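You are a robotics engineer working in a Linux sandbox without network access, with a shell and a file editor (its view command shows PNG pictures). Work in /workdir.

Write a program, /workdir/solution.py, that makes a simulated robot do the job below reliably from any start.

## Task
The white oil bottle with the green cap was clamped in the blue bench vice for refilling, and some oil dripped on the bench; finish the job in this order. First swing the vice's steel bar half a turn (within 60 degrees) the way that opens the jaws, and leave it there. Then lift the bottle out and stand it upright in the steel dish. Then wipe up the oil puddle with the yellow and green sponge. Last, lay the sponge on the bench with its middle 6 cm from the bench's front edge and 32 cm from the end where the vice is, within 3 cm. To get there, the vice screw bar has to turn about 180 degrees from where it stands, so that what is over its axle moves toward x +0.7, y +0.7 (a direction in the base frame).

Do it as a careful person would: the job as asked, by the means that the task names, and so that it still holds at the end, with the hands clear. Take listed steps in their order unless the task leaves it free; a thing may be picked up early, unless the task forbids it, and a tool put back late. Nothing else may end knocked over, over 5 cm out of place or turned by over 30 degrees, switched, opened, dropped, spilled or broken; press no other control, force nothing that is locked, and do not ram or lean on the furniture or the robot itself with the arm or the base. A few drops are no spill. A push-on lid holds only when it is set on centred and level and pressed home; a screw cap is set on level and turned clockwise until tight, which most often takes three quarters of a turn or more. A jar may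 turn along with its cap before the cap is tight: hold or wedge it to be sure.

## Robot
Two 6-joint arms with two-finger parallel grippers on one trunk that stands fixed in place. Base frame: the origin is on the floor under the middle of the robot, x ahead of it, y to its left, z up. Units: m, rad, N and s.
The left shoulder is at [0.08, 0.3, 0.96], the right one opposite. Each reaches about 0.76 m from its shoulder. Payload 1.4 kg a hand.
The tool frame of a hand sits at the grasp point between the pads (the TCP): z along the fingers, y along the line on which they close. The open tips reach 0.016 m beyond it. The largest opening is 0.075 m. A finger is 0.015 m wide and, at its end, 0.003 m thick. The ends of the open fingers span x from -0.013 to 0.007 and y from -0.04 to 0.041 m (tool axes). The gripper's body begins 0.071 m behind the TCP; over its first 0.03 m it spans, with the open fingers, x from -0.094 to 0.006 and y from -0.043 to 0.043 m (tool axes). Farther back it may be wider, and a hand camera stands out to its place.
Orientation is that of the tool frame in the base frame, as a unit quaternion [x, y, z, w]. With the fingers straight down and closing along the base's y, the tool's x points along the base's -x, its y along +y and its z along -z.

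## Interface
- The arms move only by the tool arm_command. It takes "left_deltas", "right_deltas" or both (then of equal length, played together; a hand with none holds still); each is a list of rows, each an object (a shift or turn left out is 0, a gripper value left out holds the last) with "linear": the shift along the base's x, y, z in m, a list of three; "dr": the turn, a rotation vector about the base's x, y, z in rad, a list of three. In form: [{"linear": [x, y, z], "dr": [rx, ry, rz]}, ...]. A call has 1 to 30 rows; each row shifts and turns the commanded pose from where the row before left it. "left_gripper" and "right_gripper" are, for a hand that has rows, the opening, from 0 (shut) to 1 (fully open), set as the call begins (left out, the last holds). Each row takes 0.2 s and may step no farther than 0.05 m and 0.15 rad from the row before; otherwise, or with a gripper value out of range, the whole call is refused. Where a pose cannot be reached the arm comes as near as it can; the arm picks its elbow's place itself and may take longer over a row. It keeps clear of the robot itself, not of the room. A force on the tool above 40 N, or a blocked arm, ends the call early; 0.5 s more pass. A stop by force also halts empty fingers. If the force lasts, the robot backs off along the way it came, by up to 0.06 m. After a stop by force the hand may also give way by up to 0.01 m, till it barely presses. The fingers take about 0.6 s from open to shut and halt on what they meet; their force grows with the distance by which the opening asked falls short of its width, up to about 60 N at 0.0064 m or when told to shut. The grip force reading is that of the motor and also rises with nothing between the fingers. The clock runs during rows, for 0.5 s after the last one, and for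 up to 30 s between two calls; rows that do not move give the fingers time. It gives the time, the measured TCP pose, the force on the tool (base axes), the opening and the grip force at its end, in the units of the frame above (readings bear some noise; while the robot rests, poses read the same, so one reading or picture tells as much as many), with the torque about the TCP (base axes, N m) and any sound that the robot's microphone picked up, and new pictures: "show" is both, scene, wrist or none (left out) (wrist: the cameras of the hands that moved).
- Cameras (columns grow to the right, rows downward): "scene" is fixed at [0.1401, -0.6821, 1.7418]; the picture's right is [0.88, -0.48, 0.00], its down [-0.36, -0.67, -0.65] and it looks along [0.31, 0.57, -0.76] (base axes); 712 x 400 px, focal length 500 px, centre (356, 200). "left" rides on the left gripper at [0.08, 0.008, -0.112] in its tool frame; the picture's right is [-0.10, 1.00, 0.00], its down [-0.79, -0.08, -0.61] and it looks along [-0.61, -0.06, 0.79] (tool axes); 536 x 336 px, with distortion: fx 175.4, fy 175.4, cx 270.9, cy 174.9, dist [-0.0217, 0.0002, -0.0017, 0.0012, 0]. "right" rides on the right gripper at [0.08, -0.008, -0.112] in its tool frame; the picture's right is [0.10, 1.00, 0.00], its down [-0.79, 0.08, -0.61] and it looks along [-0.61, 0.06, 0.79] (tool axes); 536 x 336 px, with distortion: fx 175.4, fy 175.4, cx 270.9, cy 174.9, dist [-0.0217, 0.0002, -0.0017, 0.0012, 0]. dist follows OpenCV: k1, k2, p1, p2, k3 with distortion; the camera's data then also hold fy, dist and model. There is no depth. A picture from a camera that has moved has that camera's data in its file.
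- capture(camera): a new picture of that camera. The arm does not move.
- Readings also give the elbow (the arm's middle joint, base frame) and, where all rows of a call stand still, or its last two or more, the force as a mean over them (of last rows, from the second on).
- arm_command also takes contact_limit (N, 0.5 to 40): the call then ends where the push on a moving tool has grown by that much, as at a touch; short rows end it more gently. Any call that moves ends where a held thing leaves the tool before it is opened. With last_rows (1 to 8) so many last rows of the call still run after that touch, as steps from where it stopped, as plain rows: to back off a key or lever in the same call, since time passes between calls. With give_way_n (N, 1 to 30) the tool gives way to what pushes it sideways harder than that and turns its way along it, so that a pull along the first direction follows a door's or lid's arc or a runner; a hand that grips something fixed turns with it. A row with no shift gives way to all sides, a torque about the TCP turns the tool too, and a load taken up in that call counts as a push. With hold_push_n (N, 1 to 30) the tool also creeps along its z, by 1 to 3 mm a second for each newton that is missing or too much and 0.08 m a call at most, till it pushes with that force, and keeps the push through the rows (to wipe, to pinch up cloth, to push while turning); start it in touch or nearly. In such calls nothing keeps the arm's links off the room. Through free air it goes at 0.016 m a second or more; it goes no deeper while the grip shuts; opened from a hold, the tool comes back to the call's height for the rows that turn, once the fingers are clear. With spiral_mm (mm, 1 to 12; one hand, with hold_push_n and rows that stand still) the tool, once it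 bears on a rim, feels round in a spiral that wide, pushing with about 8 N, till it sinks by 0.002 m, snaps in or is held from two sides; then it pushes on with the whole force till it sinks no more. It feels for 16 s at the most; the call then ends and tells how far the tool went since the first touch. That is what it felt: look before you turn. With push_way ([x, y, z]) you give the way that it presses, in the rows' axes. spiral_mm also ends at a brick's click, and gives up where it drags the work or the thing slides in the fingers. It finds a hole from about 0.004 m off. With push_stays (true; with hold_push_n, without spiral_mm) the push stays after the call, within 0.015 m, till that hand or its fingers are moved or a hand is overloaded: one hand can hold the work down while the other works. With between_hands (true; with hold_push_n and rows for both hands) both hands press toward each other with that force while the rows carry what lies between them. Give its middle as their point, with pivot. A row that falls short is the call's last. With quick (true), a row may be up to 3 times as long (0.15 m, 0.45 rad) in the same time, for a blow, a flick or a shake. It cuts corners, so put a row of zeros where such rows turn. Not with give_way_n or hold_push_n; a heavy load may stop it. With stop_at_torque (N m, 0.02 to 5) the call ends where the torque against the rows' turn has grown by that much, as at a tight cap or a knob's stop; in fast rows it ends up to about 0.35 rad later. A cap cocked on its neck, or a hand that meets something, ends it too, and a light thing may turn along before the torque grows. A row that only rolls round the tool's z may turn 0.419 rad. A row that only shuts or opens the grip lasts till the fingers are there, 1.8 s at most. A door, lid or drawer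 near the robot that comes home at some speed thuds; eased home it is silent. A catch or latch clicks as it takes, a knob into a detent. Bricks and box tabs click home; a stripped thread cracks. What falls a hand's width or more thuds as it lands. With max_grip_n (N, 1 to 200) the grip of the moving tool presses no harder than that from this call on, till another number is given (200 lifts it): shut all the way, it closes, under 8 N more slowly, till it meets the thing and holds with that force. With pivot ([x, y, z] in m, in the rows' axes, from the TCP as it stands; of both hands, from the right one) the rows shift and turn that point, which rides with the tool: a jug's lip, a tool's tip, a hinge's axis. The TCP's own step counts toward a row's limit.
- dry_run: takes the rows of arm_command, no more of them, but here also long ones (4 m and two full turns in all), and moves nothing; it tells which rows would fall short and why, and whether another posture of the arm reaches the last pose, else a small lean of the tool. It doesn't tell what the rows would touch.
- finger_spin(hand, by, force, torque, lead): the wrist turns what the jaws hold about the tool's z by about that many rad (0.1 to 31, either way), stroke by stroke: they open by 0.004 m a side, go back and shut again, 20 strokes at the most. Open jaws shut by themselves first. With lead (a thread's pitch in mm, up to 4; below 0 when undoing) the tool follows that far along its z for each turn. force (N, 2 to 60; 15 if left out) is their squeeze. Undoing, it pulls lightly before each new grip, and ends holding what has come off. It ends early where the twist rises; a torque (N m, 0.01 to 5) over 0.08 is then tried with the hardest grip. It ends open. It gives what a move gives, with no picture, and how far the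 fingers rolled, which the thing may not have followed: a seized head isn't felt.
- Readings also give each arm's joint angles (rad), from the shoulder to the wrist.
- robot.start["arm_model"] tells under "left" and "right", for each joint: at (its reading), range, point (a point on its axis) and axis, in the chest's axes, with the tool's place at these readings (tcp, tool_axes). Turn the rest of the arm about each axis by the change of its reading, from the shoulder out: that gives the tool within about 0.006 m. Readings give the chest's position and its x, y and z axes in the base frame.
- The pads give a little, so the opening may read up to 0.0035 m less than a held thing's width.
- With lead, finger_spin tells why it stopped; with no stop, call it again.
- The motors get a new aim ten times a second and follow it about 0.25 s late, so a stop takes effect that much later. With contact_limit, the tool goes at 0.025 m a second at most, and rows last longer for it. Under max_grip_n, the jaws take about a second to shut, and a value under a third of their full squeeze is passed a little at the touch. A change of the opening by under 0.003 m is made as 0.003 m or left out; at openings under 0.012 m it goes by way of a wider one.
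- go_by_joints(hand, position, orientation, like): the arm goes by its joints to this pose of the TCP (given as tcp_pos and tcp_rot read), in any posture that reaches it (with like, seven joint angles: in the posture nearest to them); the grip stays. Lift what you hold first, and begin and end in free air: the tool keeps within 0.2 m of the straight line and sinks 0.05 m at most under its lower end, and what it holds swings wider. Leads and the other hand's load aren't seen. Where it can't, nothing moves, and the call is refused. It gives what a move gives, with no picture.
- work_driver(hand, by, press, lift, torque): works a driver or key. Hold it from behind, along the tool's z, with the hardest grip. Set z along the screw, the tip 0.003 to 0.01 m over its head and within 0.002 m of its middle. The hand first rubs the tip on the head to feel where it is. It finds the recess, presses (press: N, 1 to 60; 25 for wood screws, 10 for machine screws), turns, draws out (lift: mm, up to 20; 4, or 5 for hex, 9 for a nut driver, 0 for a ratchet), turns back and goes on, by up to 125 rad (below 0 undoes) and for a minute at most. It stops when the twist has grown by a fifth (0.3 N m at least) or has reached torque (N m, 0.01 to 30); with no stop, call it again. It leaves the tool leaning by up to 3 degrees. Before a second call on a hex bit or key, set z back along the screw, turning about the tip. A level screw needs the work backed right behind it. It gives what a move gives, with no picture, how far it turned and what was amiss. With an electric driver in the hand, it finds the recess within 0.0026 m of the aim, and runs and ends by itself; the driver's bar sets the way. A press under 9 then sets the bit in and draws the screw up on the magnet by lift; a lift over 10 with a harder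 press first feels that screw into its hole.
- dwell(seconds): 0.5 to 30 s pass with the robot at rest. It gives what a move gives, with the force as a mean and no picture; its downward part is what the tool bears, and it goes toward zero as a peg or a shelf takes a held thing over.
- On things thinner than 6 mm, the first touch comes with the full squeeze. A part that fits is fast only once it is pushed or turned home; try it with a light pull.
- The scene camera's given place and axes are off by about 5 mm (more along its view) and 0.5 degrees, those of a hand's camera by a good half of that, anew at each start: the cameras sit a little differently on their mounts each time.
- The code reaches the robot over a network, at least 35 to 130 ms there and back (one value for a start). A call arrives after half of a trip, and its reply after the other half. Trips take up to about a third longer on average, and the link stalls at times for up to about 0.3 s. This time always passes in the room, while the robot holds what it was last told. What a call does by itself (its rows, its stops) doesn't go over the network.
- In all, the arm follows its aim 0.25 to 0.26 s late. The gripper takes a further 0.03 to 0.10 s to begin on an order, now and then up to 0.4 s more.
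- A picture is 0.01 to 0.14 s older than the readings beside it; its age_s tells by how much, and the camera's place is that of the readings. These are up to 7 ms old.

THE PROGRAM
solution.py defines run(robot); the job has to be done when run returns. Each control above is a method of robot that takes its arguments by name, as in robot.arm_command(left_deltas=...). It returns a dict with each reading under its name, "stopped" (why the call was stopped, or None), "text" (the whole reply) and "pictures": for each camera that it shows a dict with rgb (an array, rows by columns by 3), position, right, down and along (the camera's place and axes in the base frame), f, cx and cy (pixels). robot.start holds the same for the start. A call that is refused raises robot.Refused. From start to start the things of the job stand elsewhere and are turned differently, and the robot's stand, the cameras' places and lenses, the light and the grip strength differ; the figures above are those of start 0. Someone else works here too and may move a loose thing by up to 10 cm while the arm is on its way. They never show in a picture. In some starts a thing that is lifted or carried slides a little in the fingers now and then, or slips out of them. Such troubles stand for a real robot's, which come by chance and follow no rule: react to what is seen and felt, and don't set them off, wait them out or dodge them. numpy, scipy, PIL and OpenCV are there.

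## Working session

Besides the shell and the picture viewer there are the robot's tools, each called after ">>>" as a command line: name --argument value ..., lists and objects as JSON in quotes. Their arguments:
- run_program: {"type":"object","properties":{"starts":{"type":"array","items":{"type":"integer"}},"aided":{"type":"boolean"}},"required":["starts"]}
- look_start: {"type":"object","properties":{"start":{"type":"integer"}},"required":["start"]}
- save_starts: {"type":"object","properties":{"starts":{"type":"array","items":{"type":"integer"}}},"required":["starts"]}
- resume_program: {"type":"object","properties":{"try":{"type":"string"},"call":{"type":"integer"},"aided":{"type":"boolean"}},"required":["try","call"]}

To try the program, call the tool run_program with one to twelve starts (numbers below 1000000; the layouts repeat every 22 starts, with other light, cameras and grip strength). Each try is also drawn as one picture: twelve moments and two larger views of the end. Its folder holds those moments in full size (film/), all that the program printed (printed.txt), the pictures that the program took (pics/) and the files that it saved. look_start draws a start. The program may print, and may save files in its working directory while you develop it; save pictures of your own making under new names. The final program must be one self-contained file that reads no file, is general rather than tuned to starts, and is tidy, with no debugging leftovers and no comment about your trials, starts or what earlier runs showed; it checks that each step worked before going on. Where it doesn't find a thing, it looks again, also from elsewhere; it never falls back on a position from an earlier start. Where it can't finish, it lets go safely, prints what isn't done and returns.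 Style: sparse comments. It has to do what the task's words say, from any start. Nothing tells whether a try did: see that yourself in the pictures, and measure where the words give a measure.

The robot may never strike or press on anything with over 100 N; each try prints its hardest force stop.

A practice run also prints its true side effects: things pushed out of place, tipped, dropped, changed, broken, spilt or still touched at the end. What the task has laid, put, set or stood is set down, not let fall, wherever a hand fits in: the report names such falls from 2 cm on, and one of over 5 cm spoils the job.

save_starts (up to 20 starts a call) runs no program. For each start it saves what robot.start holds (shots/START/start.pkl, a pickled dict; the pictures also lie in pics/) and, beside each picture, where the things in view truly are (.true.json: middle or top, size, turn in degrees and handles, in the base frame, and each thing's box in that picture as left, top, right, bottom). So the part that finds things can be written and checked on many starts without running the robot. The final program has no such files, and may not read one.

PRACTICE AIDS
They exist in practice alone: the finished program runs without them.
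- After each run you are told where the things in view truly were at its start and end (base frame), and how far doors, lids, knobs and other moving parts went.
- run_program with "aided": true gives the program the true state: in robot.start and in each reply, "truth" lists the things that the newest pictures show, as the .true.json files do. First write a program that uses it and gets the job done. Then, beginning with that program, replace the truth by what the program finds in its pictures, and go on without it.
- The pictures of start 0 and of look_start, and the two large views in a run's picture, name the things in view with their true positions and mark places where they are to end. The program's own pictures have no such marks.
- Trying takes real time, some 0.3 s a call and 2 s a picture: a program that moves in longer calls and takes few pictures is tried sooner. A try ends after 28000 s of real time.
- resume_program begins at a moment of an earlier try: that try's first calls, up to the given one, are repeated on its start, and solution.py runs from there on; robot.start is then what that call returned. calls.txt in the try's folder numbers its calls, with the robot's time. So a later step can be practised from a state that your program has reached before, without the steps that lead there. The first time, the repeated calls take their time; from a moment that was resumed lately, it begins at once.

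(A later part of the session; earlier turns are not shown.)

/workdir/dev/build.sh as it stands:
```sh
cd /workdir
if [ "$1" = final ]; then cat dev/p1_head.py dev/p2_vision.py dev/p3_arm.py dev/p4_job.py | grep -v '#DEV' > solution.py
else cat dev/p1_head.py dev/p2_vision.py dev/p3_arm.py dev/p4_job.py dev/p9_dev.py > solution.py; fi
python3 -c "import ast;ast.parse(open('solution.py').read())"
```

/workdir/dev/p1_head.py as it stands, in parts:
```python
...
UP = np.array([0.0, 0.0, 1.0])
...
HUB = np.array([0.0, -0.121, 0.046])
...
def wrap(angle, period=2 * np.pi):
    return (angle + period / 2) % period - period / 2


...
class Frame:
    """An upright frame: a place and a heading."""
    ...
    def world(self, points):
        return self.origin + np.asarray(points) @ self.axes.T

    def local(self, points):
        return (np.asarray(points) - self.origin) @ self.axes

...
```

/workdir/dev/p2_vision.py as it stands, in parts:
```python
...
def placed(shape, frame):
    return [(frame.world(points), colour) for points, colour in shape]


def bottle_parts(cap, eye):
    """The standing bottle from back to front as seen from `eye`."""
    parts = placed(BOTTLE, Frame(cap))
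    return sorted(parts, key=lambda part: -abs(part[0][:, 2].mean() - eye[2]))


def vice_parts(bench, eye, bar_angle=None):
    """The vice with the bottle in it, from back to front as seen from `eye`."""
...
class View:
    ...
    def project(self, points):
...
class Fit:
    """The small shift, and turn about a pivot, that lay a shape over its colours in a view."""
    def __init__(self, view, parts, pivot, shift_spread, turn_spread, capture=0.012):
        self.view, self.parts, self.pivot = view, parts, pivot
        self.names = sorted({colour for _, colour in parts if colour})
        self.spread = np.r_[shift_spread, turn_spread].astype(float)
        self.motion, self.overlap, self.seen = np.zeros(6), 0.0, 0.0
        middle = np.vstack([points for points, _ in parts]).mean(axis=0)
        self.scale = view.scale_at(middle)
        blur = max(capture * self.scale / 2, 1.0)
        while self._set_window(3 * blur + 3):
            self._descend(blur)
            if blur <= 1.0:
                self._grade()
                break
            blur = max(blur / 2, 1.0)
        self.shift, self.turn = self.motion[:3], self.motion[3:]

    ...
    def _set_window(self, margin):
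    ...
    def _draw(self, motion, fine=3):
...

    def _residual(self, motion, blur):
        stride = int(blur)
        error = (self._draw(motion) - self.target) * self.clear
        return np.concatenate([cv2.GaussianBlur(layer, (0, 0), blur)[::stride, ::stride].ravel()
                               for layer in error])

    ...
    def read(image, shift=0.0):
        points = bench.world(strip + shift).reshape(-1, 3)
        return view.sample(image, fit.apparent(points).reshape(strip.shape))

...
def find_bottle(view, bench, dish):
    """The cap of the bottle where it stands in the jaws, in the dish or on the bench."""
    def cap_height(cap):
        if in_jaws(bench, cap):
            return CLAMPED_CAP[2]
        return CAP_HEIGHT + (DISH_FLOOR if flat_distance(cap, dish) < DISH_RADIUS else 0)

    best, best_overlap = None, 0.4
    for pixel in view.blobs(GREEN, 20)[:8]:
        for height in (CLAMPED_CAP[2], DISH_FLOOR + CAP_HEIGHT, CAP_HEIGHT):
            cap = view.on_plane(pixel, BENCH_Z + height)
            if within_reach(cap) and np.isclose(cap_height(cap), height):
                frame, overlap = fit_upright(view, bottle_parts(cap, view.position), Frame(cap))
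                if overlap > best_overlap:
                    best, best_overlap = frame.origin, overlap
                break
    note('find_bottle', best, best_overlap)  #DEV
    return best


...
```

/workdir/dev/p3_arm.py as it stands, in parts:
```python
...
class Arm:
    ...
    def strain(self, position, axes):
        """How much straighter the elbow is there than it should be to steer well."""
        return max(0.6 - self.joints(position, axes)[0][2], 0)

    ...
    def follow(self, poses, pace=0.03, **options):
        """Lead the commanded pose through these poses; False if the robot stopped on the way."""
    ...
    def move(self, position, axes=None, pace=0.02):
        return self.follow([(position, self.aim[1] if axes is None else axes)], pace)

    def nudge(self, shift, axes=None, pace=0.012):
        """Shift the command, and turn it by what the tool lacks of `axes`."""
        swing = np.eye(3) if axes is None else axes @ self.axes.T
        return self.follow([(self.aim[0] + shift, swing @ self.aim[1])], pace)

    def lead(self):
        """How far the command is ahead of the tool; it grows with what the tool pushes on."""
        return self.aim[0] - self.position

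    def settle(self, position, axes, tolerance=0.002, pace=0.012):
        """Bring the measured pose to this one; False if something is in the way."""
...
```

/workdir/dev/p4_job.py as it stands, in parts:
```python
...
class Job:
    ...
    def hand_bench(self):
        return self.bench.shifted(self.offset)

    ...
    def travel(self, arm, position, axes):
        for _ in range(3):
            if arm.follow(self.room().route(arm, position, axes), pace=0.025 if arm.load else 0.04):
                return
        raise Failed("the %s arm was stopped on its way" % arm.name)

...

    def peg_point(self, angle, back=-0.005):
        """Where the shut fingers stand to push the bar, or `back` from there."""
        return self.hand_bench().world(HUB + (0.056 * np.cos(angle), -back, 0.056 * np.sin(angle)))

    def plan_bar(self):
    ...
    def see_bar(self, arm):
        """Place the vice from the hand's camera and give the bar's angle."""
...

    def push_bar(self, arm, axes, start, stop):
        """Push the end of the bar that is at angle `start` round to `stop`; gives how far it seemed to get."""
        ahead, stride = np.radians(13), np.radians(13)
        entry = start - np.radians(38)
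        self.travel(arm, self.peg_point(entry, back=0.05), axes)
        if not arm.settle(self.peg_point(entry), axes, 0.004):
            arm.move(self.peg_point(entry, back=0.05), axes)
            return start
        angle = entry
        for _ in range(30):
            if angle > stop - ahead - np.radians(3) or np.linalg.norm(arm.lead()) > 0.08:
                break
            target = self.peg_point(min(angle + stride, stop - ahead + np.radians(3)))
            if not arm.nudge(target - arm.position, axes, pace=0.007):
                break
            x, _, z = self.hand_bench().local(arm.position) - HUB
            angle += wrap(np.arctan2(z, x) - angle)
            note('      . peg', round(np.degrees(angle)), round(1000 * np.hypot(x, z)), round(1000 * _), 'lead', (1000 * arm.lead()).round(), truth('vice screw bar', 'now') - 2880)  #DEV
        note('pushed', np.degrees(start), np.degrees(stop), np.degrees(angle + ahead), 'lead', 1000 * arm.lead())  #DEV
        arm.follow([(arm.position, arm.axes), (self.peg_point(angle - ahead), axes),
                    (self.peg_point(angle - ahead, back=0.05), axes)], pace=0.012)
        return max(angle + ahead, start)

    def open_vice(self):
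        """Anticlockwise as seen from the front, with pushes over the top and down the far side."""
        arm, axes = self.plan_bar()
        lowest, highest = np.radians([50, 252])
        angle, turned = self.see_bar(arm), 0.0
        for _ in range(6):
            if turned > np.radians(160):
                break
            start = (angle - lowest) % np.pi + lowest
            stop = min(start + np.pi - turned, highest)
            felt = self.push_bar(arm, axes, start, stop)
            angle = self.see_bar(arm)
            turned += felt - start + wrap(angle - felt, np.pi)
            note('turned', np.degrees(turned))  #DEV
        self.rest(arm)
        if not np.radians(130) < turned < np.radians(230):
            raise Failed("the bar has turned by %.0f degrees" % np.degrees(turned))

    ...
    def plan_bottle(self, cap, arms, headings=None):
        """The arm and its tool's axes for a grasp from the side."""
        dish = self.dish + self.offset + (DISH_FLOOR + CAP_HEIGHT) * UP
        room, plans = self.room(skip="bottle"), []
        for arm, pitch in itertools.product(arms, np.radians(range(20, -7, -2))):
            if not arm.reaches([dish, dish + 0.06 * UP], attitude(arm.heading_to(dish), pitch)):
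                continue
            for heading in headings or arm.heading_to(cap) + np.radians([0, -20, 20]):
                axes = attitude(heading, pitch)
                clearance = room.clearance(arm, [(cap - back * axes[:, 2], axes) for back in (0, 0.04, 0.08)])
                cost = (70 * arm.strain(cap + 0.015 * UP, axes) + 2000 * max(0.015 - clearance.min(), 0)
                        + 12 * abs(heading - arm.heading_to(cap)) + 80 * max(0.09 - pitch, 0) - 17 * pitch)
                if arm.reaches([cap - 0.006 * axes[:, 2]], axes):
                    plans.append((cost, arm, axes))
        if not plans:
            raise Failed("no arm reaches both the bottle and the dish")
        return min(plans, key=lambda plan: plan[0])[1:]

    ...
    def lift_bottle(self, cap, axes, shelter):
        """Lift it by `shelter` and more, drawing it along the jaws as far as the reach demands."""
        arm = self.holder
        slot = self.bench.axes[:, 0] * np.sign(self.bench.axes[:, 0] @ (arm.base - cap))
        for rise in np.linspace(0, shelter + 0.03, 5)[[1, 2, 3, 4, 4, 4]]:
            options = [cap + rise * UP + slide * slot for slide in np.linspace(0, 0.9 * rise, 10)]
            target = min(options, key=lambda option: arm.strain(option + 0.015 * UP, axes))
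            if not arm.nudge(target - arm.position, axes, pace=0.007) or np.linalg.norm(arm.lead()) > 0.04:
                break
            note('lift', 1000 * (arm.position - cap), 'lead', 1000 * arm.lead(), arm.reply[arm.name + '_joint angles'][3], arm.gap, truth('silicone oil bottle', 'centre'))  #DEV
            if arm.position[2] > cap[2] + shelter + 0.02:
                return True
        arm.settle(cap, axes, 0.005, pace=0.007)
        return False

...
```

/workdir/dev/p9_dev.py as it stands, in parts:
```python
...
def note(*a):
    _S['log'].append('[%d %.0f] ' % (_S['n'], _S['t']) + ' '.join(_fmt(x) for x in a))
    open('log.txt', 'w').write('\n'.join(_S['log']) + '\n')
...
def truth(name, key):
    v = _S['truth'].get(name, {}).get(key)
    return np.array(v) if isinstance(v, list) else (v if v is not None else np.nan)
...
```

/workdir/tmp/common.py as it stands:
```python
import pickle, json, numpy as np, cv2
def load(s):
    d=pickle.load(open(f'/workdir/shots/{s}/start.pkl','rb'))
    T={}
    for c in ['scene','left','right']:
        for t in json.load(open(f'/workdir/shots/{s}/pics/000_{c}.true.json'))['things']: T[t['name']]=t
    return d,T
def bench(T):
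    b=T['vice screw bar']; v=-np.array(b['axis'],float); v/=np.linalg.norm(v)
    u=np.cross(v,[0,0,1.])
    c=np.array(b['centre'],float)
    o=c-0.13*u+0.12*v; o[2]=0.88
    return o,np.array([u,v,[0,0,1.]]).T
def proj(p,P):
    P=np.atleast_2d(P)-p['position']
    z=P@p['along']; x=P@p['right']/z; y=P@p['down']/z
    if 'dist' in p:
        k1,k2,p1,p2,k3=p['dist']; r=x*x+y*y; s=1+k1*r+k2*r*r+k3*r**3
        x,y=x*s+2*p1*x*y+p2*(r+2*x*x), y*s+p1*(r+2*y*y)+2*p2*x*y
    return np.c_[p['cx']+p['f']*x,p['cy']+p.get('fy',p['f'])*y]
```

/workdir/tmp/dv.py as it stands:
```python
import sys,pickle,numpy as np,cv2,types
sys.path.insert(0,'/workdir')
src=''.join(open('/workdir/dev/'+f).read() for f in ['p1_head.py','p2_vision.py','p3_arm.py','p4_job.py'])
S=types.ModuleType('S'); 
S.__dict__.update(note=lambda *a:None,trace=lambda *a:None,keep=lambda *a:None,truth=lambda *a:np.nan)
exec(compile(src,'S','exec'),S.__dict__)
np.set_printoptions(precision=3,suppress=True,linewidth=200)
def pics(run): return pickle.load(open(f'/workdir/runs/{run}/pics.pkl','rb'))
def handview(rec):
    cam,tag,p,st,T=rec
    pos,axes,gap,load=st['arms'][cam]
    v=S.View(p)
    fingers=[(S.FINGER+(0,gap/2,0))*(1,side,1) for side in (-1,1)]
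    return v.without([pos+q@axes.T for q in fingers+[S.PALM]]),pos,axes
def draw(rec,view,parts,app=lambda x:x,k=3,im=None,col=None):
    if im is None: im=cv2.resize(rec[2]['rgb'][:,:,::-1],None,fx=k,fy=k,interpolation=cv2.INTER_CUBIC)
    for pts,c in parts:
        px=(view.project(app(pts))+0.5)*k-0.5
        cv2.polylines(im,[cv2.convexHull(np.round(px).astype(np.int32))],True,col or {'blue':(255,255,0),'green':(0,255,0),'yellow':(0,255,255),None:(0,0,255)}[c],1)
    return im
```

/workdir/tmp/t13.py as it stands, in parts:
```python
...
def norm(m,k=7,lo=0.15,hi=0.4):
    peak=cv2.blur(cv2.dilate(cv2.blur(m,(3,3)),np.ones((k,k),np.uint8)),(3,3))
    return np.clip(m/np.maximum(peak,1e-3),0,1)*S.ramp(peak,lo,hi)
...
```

View /workdir/tmp/v.png

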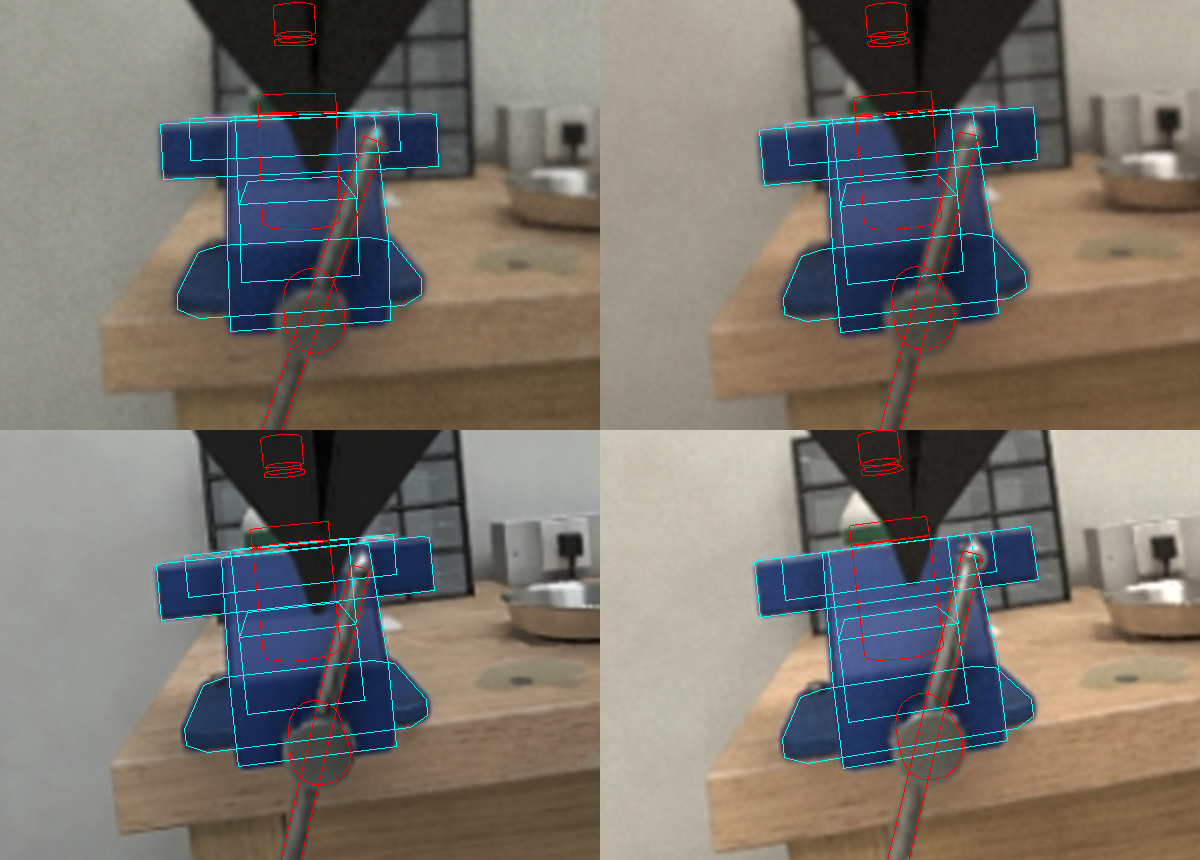

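```bash
cd /workdir && python3 - <<'E'
def sub(f,a,b,n=1):
    s=open(f).read(); assert s.count(a)>=1,(f,a); assert n!=1 or s.count(a)==1,(f,a,s.count(a)); open(f,'w').write(s.replace(a,b))
J='dev/p4_job.py'; V='dev/p2_vision.py'
sub(V,'''        blur = max(capture * self.scale / 2, 1.0)
        while''','''        reach = int(capture * self.scale) + 1
        if self._set_window(reach + 4):
            self._jump(middle, reach)
        blur = max(0.005 * self.scale, 1.0)
        while''')
sub(V,'''    def _residual(self''','''    def _jump(self, middle, reach):
        """Start from the best match within so many pixels."""
        score = 0
        for drawn, target in zip(self._draw(self.motion), self.target):
            near = cv2.dilate(drawn, np.ones((9, 9), np.uint8))
            for image, kernel in ((target, 2 * drawn - near), (1, -0.3 * drawn)):
                score += cv2.matchTemplate(np.pad(image * self.clear, reach), kernel, cv2.TM_CCORR)
        jump = np.array(cv2.minMaxLoc(score)[3]) - reach
        slopes = (self.view.project(middle + 0.01 * np.diag(self.spread[:3])) - self.view.project(middle)) / 0.01
        self.motion[:3] = self.spread[:3] * np.linalg.lstsq(slopes.T, jump, rcond=0.05)[0]

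    def _residual(self''')
sub(V,"best, best_overlap = None, 0.4","best, best_overlap = None, 0.55")

sub(J,'''    def peg_point(self, angle, back=-0.005):
        """Where the shut fingers stand to push the bar, or `back` from there."""
        return self.hand_bench().world(HUB + (0.056 * np.cos(angle), -back, 0.056 * np.sin(angle)))
''','''    def peg_point(self, angle, back):
        """Where the shut fingers stand to push the bar, `back` in front of its plane."""
        return self.hand_bench().world(HUB + (0.062 * np.cos(angle), -back, 0.005 + 0.062 * np.sin(angle)))
''')
s=open(J).read()
i=s.index('    def push_bar(self'); j=s.index('    def open_vice')
s=s[:i]+'''    def push_bar(self, arm, axes, start, stop, back):
        """Push the end of the bar that is at angle `start` round to `stop`; gives how far it seemed to get."""
        ahead = stride = np.radians(13)
        angle, last = start - np.radians(38), stop - ahead + np.radians(5)
        self.travel(arm, self.peg_point(angle, 0.05), axes)
        if not arm.settle(self.peg_point(angle, back), axes, 0.004):
            arm.move(self.peg_point(angle, 0.05), axes)
            return start
        for _ in range(30):
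            if angle > last - np.radians(6) or np.linalg.norm(arm.lead()) > 0.08:
                break
            if not arm.nudge(self.peg_point(min(angle + stride, last), back) - arm.position, axes, pace=0.007):
                break
            x, _, z = self.hand_bench().local(arm.position) - HUB
            gain = wrap(np.arctan2(z - 0.005, x) - angle)
            angle += gain
            if gain < np.radians(3) and np.linalg.norm(arm.lead()) > 0.035:
                back += 0.004  # the tips rub on the jaw behind the bar
            note('      . peg', round(np.degrees(angle)), round(1000 * np.hypot(x, z)), round(1000 * _), 'back', back, 'lead', (1000 * arm.lead()).round(), truth('vice screw bar', 'now') - 2880)  #DEV
        note('pushed', np.degrees(start), np.degrees(stop), np.degrees(angle + ahead), 'back', back, 'lead', 1000 * arm.lead())  #DEV
        arm.follow([(arm.position, arm.axes), (self.peg_point(angle - ahead, back), axes),
                    (self.peg_point(angle - ahead, 0.05), axes)], pace=0.012)
        return max(angle + ahead, start)

'''+s[j:]
open(J,'w').write(s)
sub(J,'''        angle, turned = self.see_bar(arm), 0.0
''','''        angle, turned, back = self.see_bar(arm), 0.0, -0.001
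''')
sub(J,'''            felt = self.push_bar(arm, axes, start, stop)
            angle = self.see_bar(arm)
            turned += felt - start + wrap(angle - felt, np.pi)
''','''            felt = self.push_bar(arm, axes, start, stop, back)
            angle = self.see_bar(arm)
            gain = (angle - start + np.radians(15)) % np.pi - np.radians(15)
            turned += gain
            if start + gain < felt - np.radians(30):
                back -= 0.004  # the tips passed in front of the bar
''')
sub(J,"stop = min(start + np.pi - turned, highest)","stop = min(start + np.pi - turned, start + np.radians(140), highest)")
sub(J,"cost = (70 * arm.strain(cap + 0.015 * UP, axes) + 2000","cost = (70 * arm.strain(cap + 0.015 * UP, axes) + 20 * arm.strain(cap + 0.1 * UP, axes)\n                        + 2000")
sub(J,'''            target = min(options, key=lambda option: arm.strain(option + 0.015 * UP, axes))
''','''            target = min(options, key=lambda option: max(arm.strain(option + 0.02 * UP, axes), 0.15))
''')
E
sh dev/build.sh; cd tmp; cat > t15.py <<'E'
from dv import *
import glob,sys,time
rng=np.random.default_rng(0); res={}
for r in sorted(glob.glob('../runs/0*')):
    r=r.split('/')[-1]
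    if r[:3] not in ('013','014'): continue
    for what in ('see_bar','see_sponge','see_cap'):
        recs=[rec for rec in pics(r) if what in rec[1]][:1]
        for rec in recs:
            view,pos,axes=handview(rec); st=rec[3]['job']; outs=[]
            for k in range(5):
                d=rng.normal(size=3); d*=0.025*(k>0)/np.linalg.norm(d); t=time.time()
                if k>0: d=d+outs[0][:3]
                if what=='see_sponge':
                    sp=S.Frame(st['sponge'][0]+st['offset']+d,st['sponge'][1])
                    fit=S.Fit(view,S.placed(S.SPONGE_SHAPE,sp),pos,(0.02,0.02,0.015),(0.05,0.05,0.1),0.035)
                elif what=='see_cap':
                    fit=S.Fit(view,S.bottle_parts(st['cap']+st['offset']+d,view.position),pos,[0.015]*3,(0.03,0.03,0.005),0.04)
                else:
                    fit=S.Fit(view,S.vice_parts(S.Frame(st['bench'][0]+st['offset']+d,st['bench'][1]),view.position),pos,[0.02]*3,[0.05]*3,0.035)
                outs.append(np.r_[d+fit.shift,fit.overlap,time.time()-t])
            o=np.array(outs); dev=np.linalg.norm(o[1:,:3]-o[0,:3],axis=1)*1000
            res.setdefault(what,[]).append(np.r_[dev.max(),o[:,3].min(),o[:,4].mean()])
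            if dev.max()>5 or o[:,3].min()<0.75: print(r,what,(1000*o[0,:3]).round(),dev.round(),o[:,3].round(2))
for k,v in res.items(): print(k,np.mean(v,0),np.max(v,0))
E
python3 t15.py; python3 t4.py | cut -d'|' -f1,2 | awk '{print $1,$3,$6,$10,"|",$15,$18,$22}' | tr '\n' ';'
```

```text
013_start11 see_cap [ 7. -3. 20.] [4. 5. 5. 3.] [0.87 0.86 0.88 0.88 0.87]
013_start15 see_cap [ 9. -1. 30.] [5. 7. 6. 5.] [0.82 0.84 0.87 0.86 0.85]
014_start52 see_bar [-15. -16.  24.] [6. 4. 2. 6.] [0.82 0.82 0.81 0.82 0.82]
014_start52 see_cap [ 23.   3. -16.] [6. 6. 5. 6.] [0.82 0.85 0.84 0.84 0.84]
see_bar [2.135 0.853 0.089] [6.086 0.88  0.093]
see_sponge [1.315 0.899 0.043] [2.298 0.911 0.05 ]
see_cap [2.8   0.837 0.049] [6.622 0.884 0.053]
0 p6 0.00 0.028 | p10 0.00 0.024;1 p4 0.00 0.025 | p6 0.00 0.025;2 p14 0.00 0.036 | p8 0.00 0.030;3 p16 0.00 0.037 | p8 0.00 0.019;4 p4 0.00 0.025 | p6 0.00 0.025;5 p6 0.00 0.028 | p10 0.00 0.024;6 p4 0.00 0.025 | p6 0.00 0.028;7 p6 0.00 0.023 | p10 0.00 0.024;8 p6 0.00 0.028 | p10 0.00 0.024;9 p6 0.00 0.028 | p10 0.00 0.024;10 p6 0.00 0.028 | p10 0.00 0.024;11 p2 0.17 0.023 | p-6 0.22 0.011;12 p10 0.00 0.024 | p6 0.00 0.028;13 p6 0.00 0.020 | p10 0.00 0.024;14 p4 0.00 0.019 | p6 0.00 0.021;15 p2 0.00 0.023 | p-0 0.14 0.019;16 p10 0.00 0.028 | p6 0.00 0.028;17 p6 0.00 0.028 | p10 0.00 0.024;18 p4 0.00 0.025 | p6 0.00 0.027;19 p20 0.00 0.041 | p20 0.00 0.041;20 p4 0.00 0.024 | p6 0.00 0.022;21 p2 0.00 0.023 | p-0 0.14 0.020;
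```

```bash
cd /workdir && wc -l dev/*.py solution.py && cat dev/build.sh && cat dev/p1_head.py dev/p3_arm.py
```

```text
    50 dev/base0.py
    21 dev/e1.py
    36 dev/e2.py
    29 dev/e3.py
    10 dev/e4.py
    85 dev/p1_head.py
   451 dev/p2_vision.py
   246 dev/p3_arm.py
   611 dev/p4_job.py
    53 dev/p9_dev.py
    40 dev/v_core.py
  1446 solution.py
  3078 total
cd /workdir
if [ "$1" = final ]; then cat dev/p1_head.py dev/p2_vision.py dev/p3_arm.py dev/p4_job.py | grep -v '#DEV' > solution.py
else cat dev/p1_head.py dev/p2_vision.py dev/p3_arm.py dev/p4_job.py dev/p9_dev.py > solution.py; fi
python3 -c "import ast;ast.parse(open('solution.py').read())"
"""Open the vice, stand the oil bottle in the dish, wipe up the oil and lay the sponge down."""

import copy
import itertools

import cv2
import numpy as np
from scipy.spatial.transform import Rotation

UP = np.array([0.0, 0.0, 1.0])
BENCH_Z = 0.88

# The bench frame starts on the bench top under the middle of the vice's fixed jaw.
# Its x runs along the front edge away from the vice's end, its y into the bench.
HUB = np.array([0.0, -0.121, 0.046])
BAR_REACH = 0.075
JAW_TOP = 0.124
CLAMPED_CAP = np.array([0.0, -0.024, 0.181])
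CAP_HEIGHT = 0.119
BOTTLE_RADIUS = 0.023
DISH_RADIUS, DISH_RIM, DISH_FLOOR = 0.074, 0.042, 0.014
SPONGE = np.array([0.09, 0.06, 0.032])
GOAL_FROM_END, GOAL_FROM_FRONT = 0.32, 0.06
SPONGE_GRASP = 0.025


class Failed(Exception):
    """A step could not be done."""


class Slipped(Exception):
    """What a hand held has left it."""


def turn(vector):
    return Rotation.from_rotvec(vector).as_matrix()


def turn_between(start, end):
    return Rotation.from_matrix(end @ start.T).as_rotvec()


def level(heading):
    return np.array([np.cos(heading), np.sin(heading), 0.0])


def heading_of(vector):
    return np.arctan2(vector[1], vector[0])


def flat_distance(a, b):
    return np.linalg.norm((a - b)[..., :2], axis=-1)


def wrap(angle, period=2 * np.pi):
    return (angle + period / 2) % period - period / 2


def ramp(value, low, high):
    return np.clip((value - low) / (high - low), 0, 1).astype(np.float32)


def attitude(heading, pitch):
    """Tool axes with the fingers pointing `pitch` below `heading` and closing level."""
    z = level(heading) * np.cos(pitch) - UP * np.sin(pitch)
    y = level(heading + np.pi / 2)
    return np.column_stack([np.cross(y, z), y, z])


class Frame:
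    """An upright frame: a place and a heading."""

    def __init__(self, origin, yaw=0.0):
        self.origin, self.yaw = np.array(origin, float), yaw
        self.axes = turn(UP * yaw)

    def world(self, points):
        return self.origin + np.asarray(points) @ self.axes.T

    def local(self, points):
        return (np.asarray(points) - self.origin) @ self.axes

    def shifted(self, shift):
        return Frame(self.origin + shift, self.yaw)



# ---------------------------------------------------------------- moving

SHOULDER_OUT, UPPER_ARM, FOREARM, FOREARM_KINK = 0.02, 0.264, 0.2522, 0.24
WRIST, TOOL_LENGTH, TOOL_OFFSET = 0.0739, 0.1664, 0.044
CAMERA = np.array([0.08, 0.0, -0.112])
MOUNT_SHIFTS = np.arange(-0.008, 0.0081, 0.0005)
BALL = np.array([p / np.linalg.norm(p) for p in itertools.product((-1, 0, 1), repeat=3) if any(p)])


def leaning(heading, tilt):
    return level(heading) * np.sin(tilt) + UP * np.cos(tilt)


class Arm:
    """One arm. Its joints give, so what matters is steered by the measured pose."""

    def __init__(self, robot, name):
        self.robot, self.name = robot, name
        model = robot.start["arm_model"][name]
        chest = np.array(robot.start["chest position"])
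        self.base = chest + (*model["point"][0][:2], model["point"][1][2])
        self.limits = np.array(model["range"])[[1, 3, 4, 6], 1]
        self.load = []
        self.mount_scores = -0.02 * (MOUNT_SHIFTS / 0.005) ** 2
        self._read(robot.start)
        self.aim = self.position, self.axes

    def _read(self, reply):
        self.position = np.array(reply[self.name + "_tcp_pos"])
        self.axes = Rotation.from_quat(reply[self.name + "_tcp_rot"]).as_matrix()
        self.gap = reply[self.name + "_finger_gap"]
        self.reply = reply  #DEV

    def heading_to(self, point):
        return heading_of(point - self.base)

    def joints(self, position, axes):
        """Joint angles for a pose, and whether it can be reached with something to spare."""
        wrist = position - TOOL_LENGTH * axes[:, 2] - TOOL_OFFSET * axes[:, 0] - self.base
        swing = heading_of(wrist)
        side = level(swing + np.pi / 2)
        yaw = np.arcsin(np.clip(axes[:, 2] @ side, -1, 1))
        tilt = np.arctan2(axes[:, 2] @ level(swing), axes[2, 2]) % (2 * np.pi)
        unrolled = side * np.cos(yaw) - leaning(swing, tilt) * np.sin(yaw)
        roll = np.arctan2(np.cross(unrolled, axes[:, 1]) @ axes[:, 2], unrolled @ axes[:, 1])
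        out = np.hypot(wrist[0], wrist[1]) - SHOULDER_OUT - WRIST * np.sin(tilt)
        rise = wrist[2] - WRIST * np.cos(tilt)
        span = np.hypot(out, rise)
        bend = np.arccos(np.clip((span ** 2 - UPPER_ARM ** 2 - FOREARM ** 2)
                                 / (2 * UPPER_ARM * FOREARM), -1, 1))
        shoulder = np.arctan2(out, rise) - np.arctan2(FOREARM * np.sin(bend),
                                                      UPPER_ARM + FOREARM * np.cos(bend))
        pitch = tilt - shoulder - bend - FOREARM_KINK
        spare = self.limits - np.abs([shoulder, bend + FOREARM_KINK, pitch, roll])
        fine = (spare.min() > 0.08 and abs(yaw) < 1.35 and abs(swing) < 2.3
                and span < UPPER_ARM + FOREARM - 0.007)
        return np.array([swing, shoulder, bend, pitch, yaw, roll]), fine

    def reaches(self, positions, axes):
        return all(self.joints(position, axes)[1] for position in positions)

    def strain(self, position, axes):
        """How much straighter the elbow is there than it should be to steer well."""
        return max(0.6 - self.joints(position, axes)[0][2], 0)

    def chain(self, joints):
        """The points from shoulder to wrist, the TCP and the tool's axes at these angles."""
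        swing, shoulder, bend, pitch, yaw, roll = joints
        tilt = shoulder + bend + FOREARM_KINK + pitch
        points = self.base + np.cumsum([SHOULDER_OUT * level(swing),
                                        UPPER_ARM * leaning(swing, shoulder),
                                        FOREARM * leaning(swing, shoulder + bend),
                                        WRIST * leaning(swing, tilt)], axis=0)
        side, ahead = level(swing + np.pi / 2), leaning(swing, tilt)
        z = ahead * np.cos(yaw) + side * np.sin(yaw)
        y = side * np.cos(yaw) - ahead * np.sin(yaw)
        y = y * np.cos(roll) + np.cross(z, y) * np.sin(roll)
        axes = np.column_stack([np.cross(y, z), y, z])
        return points, points[-1] + TOOL_LENGTH * z + TOOL_OFFSET * axes[:, 0], axes

    def balls(self):
        """Centres (tool frame) and radii of balls that cover the hand and its load."""
        half = self.gap / 2
        balls = [((x, side * (half + y), z), radius) for side in (-1, 1) for x, y, z, radius in
                 ((-0.002, 0, 0.006, 0.011), (-0.01, 0.006, -0.025, 0.018), (-0.02, 0.016, -0.055, 0.026))]
        balls += [((-0.044, 0, -0.09), 0.058), ((-0.044, 0, -0.166), 0.045),
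                  (CAMERA, 0.018), ((0.03, 0, -0.125), 0.014)] + self.load
        return np.array([centre for centre, _ in balls], float), np.array([r for _, r in balls])

    def gripper_outline(self, position, axes):
        fingers = [(FINGER + (0, self.gap / 2, 0)) * (1, side, 1) for side in (-1, 1)]
        load = [centre + 1.2 * radius * BALL for centre, radius in self.load]
        return [position + points @ axes.T for points in fingers + [PALM] + load]

    def outline(self, pose=None):
        """Convex bodies that cover the whole arm, for telling what it hides."""
        position, axes = pose or (self.position, self.axes)
        points = self.chain(self.joints(position, axes)[0])[0]
        palm, camera = position + axes @ (-0.044, 0, -0.09), position + axes @ CAMERA
        links = [(points[0], points[1], 0.055), (points[1], points[2], 0.06),
                 (points[2], points[3], 0.05), (points[3], palm, 0.045), (camera, palm, 0.018),
                 (points[3], points[3] - 0.075 * axes[:, 0], 0.04)]
        return ([np.vstack([a + r * BALL, b + r * BALL]) for a, b, r in links]
                + self.gripper_outline(position, axes))

    def follow(self, poses, pace=0.03, **options):
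        """Lead the commanded pose through these poses; False if the robot stopped on the way."""
        rows = []
        for position, axes in poses:
            shift, swing = position - self.aim[0], turn_between(self.aim[1], axes)
            count = int(max(np.linalg.norm(shift) / pace, np.linalg.norm(swing) / 0.13)) + 1
            rows += [{"linear": (shift / count).tolist(), "dr": (swing / count).tolist()}] * count
            self.aim = position, axes
        for first in range(0, len(rows), 30):
            reply = self.robot.arm_command(**{self.name + "_deltas": rows[first:first + 30]}, **options)
            self._read(reply)
            if reply["stopped"]:
                note('STOPPED', reply['stopped'])  #DEV
                self.aim = self.position, self.axes
            if self.load and (self.gap < 0.008 or "left the tool" in str(reply["stopped"])):
                note('SLIPPED', self.position, self.gap)  #DEV
                self.load, self.aim = [], (self.position, self.axes)
                raise Slipped
            if reply["stopped"]:
                return False
        trace(self)  #DEV
        return True

    def move(self, position, axes=None, pace=0.02):
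        return self.follow([(position, self.aim[1] if axes is None else axes)], pace)

    def nudge(self, shift, axes=None, pace=0.012):
        """Shift the command, and turn it by what the tool lacks of `axes`."""
        swing = np.eye(3) if axes is None else axes @ self.axes.T
        return self.follow([(self.aim[0] + shift, swing @ self.aim[1])], pace)

    def lead(self):
        """How far the command is ahead of the tool; it grows with what the tool pushes on."""
        return self.aim[0] - self.position

    def settle(self, position, axes, tolerance=0.002, pace=0.012):
        """Bring the measured pose to this one; False if something is in the way."""
        for _ in range(7):
            if not self.nudge(position - self.position, axes, pace):
                return False
            if np.linalg.norm(position - self.position) < tolerance:
                return True
            if np.linalg.norm(self.lead()) > 0.03:
                break
        return np.linalg.norm(position - self.position) < 2 * tolerance + 0.002

    def glide(self, position, axes, stride=0.008):
        """Go straight there in short steps, each of which makes up for the last one's error."""
        count = int(np.linalg.norm(position - self.position) / stride) + 1
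        points = np.linspace(self.position, position, count + 1)[1:-1]
        return (all(self.nudge(point - self.position, axes) for point in points)
                and self.settle(position, axes, 0.003))

    def grip(self, opening, force=None):
        options = {self.name + "_gripper": opening}
        if force:
            options["max_grip_n"] = force
        self.follow([self.aim] * 3, **options)

    def release(self):
        """Ease off, open and draw back."""
        self.nudge(UP * (-self.lead()[2] - 0.005))
        self.load = []
        self.grip(1)
        self.move(self.position - 0.06 * self.axes[:, 2] + 0.02 * UP, self.axes, pace=0.012)

    def touch_down(self, spot, axes, depth=0.03):
        """Lower to the spot and on until the tool stops following; gives how far above it that was."""
        self.settle(spot + 0.012 * UP, axes, 0.004, pace=0.008)
        stalls = 0
        while self.position[2] > spot[2] - depth and stalls < 2:
            before = self.position[2]
            self.nudge(np.r_[spot[:2] - self.position[:2], -0.005], axes, pace=0.003)
            stalled = before - self.position[2] < 0.0022 and self.lead()[2] < -0.008
            stalls = stalls + 1 if stalled else 0
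        return self.position[2] - spot[2]

    def look(self):
        """The hand's view, with the camera set sideways to where the open fingers show it to sit."""
        view = View(self.robot.capture(camera=self.name)["pictures"][self.name])
        if self.gap > 0.07:
            self.mount_scores += finger_symmetry(view, self.position, self.axes, MOUNT_SHIFTS)
        view = view.shifted(-MOUNT_SHIFTS[self.mount_scores.argmax()] * self.axes[:, 1])
        return view.without(self.gripper_outline(self.position, self.axes))


class Room:
    """What the hands must keep clear of: upright blocks with rounded outlines, in the bench frame."""

    FIXED = [((-0.16, 0, -0.3), (2.0, 0.8, 0), 0), ((-0.08, 0, 0), (0.08, 0.116, 0.07), 0),
             ((-0.07, -0.08, 0.095), (0.07, 0.035, JAW_TOP), 0),
             ((-0.036, -0.135, 0.025), (0.036, 0.055, JAW_TOP), 0),
             ((-0.08, -0.127, -0.035), (0.08, -0.115, 0.127), 0)]
    CLUTTER = [((-0.16, 0, -0.3), (2.0, 0.8, 0.06), 0)]

    def __init__(self, bench, things):
        self.bench, self.blocks = bench, list(self.FIXED)
        for place, radius, top in things:
            x, y, _ = bench.local(place)
            self.blocks.append(((x, y, 0), (x, y, top), radius))

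    def clearance(self, arm, poses, blocks=None):
        centres, radii = arm.balls()
        points = self.bench.local([position + centres @ axes.T for position, axes in poses])
        gaps = []
        for low, high, radius in blocks or self.blocks:
            outside = np.maximum(np.array(low) - points, points - np.array(high))
            flat = outside[..., :2]
            sideways = np.linalg.norm(np.maximum(flat, 0), axis=-1) + np.minimum(flat.max(axis=-1), 0)
            gaps.append((np.maximum(sideways - radius, outside[..., 2]) - radii).min(axis=1))
        return np.min(gaps, axis=0)

    def route(self, arm, position, axes):
        """Poses that lead there: a straight way out, a swing of the joints, a straight way in."""
        def detours(end, end_axes):
            inward = -level(arm.heading_to(end))
            shifts = [0 * UP] + [UP * h for h in (0.05, 0.1, 0.16)]
            shifts += [way * 0.06 + UP * h for way in (inward, -self.bench.axes[:, 1]) for h in (0.03, 0.1)]
            return [end + s for s in shifts if not s.any() or arm.reaches([end + s], end_axes)]

        def line(start, end, line_axes):
            count = int(np.linalg.norm(end - start) / 0.025) + 1
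            return [(point, line_axes) for point in np.linspace(start, end, count + 1)[1:]]

        best, best_cost = None, np.inf
        for out, into in itertools.product(detours(arm.position, arm.axes), detours(position, axes)):
            first, last = arm.joints(out, arm.axes)[0], arm.joints(into, axes)[0]
            count = int(max(np.abs(last - first).max() / 0.09, np.linalg.norm(into - out) / 0.028)) + 1
            poses = (line(arm.position, out, arm.axes)
                     + [arm.chain(q)[1:] for q in np.linspace(first, last, count + 1)[1:]]
                     + line(into, position, axes))
            steps = np.linalg.norm(np.diff([arm.position] + [p for p, _ in poses], axis=0), axis=1)
            near = np.maximum(0.04 - self.clearance(arm, poses), 0) / 0.04
            low = np.maximum(0.03 - self.clearance(arm, poses, self.CLUTTER), 0) / 0.06
            cost = (steps + 0.005) @ (1 + 60 * near ** 2 + 4 * low)
            if cost < best_cost:
                best, best_cost = poses, cost
        note('route', arm.name, len(best), 'clear', self.clearance(arm, best).min().round(3))  #DEV
        return best
```

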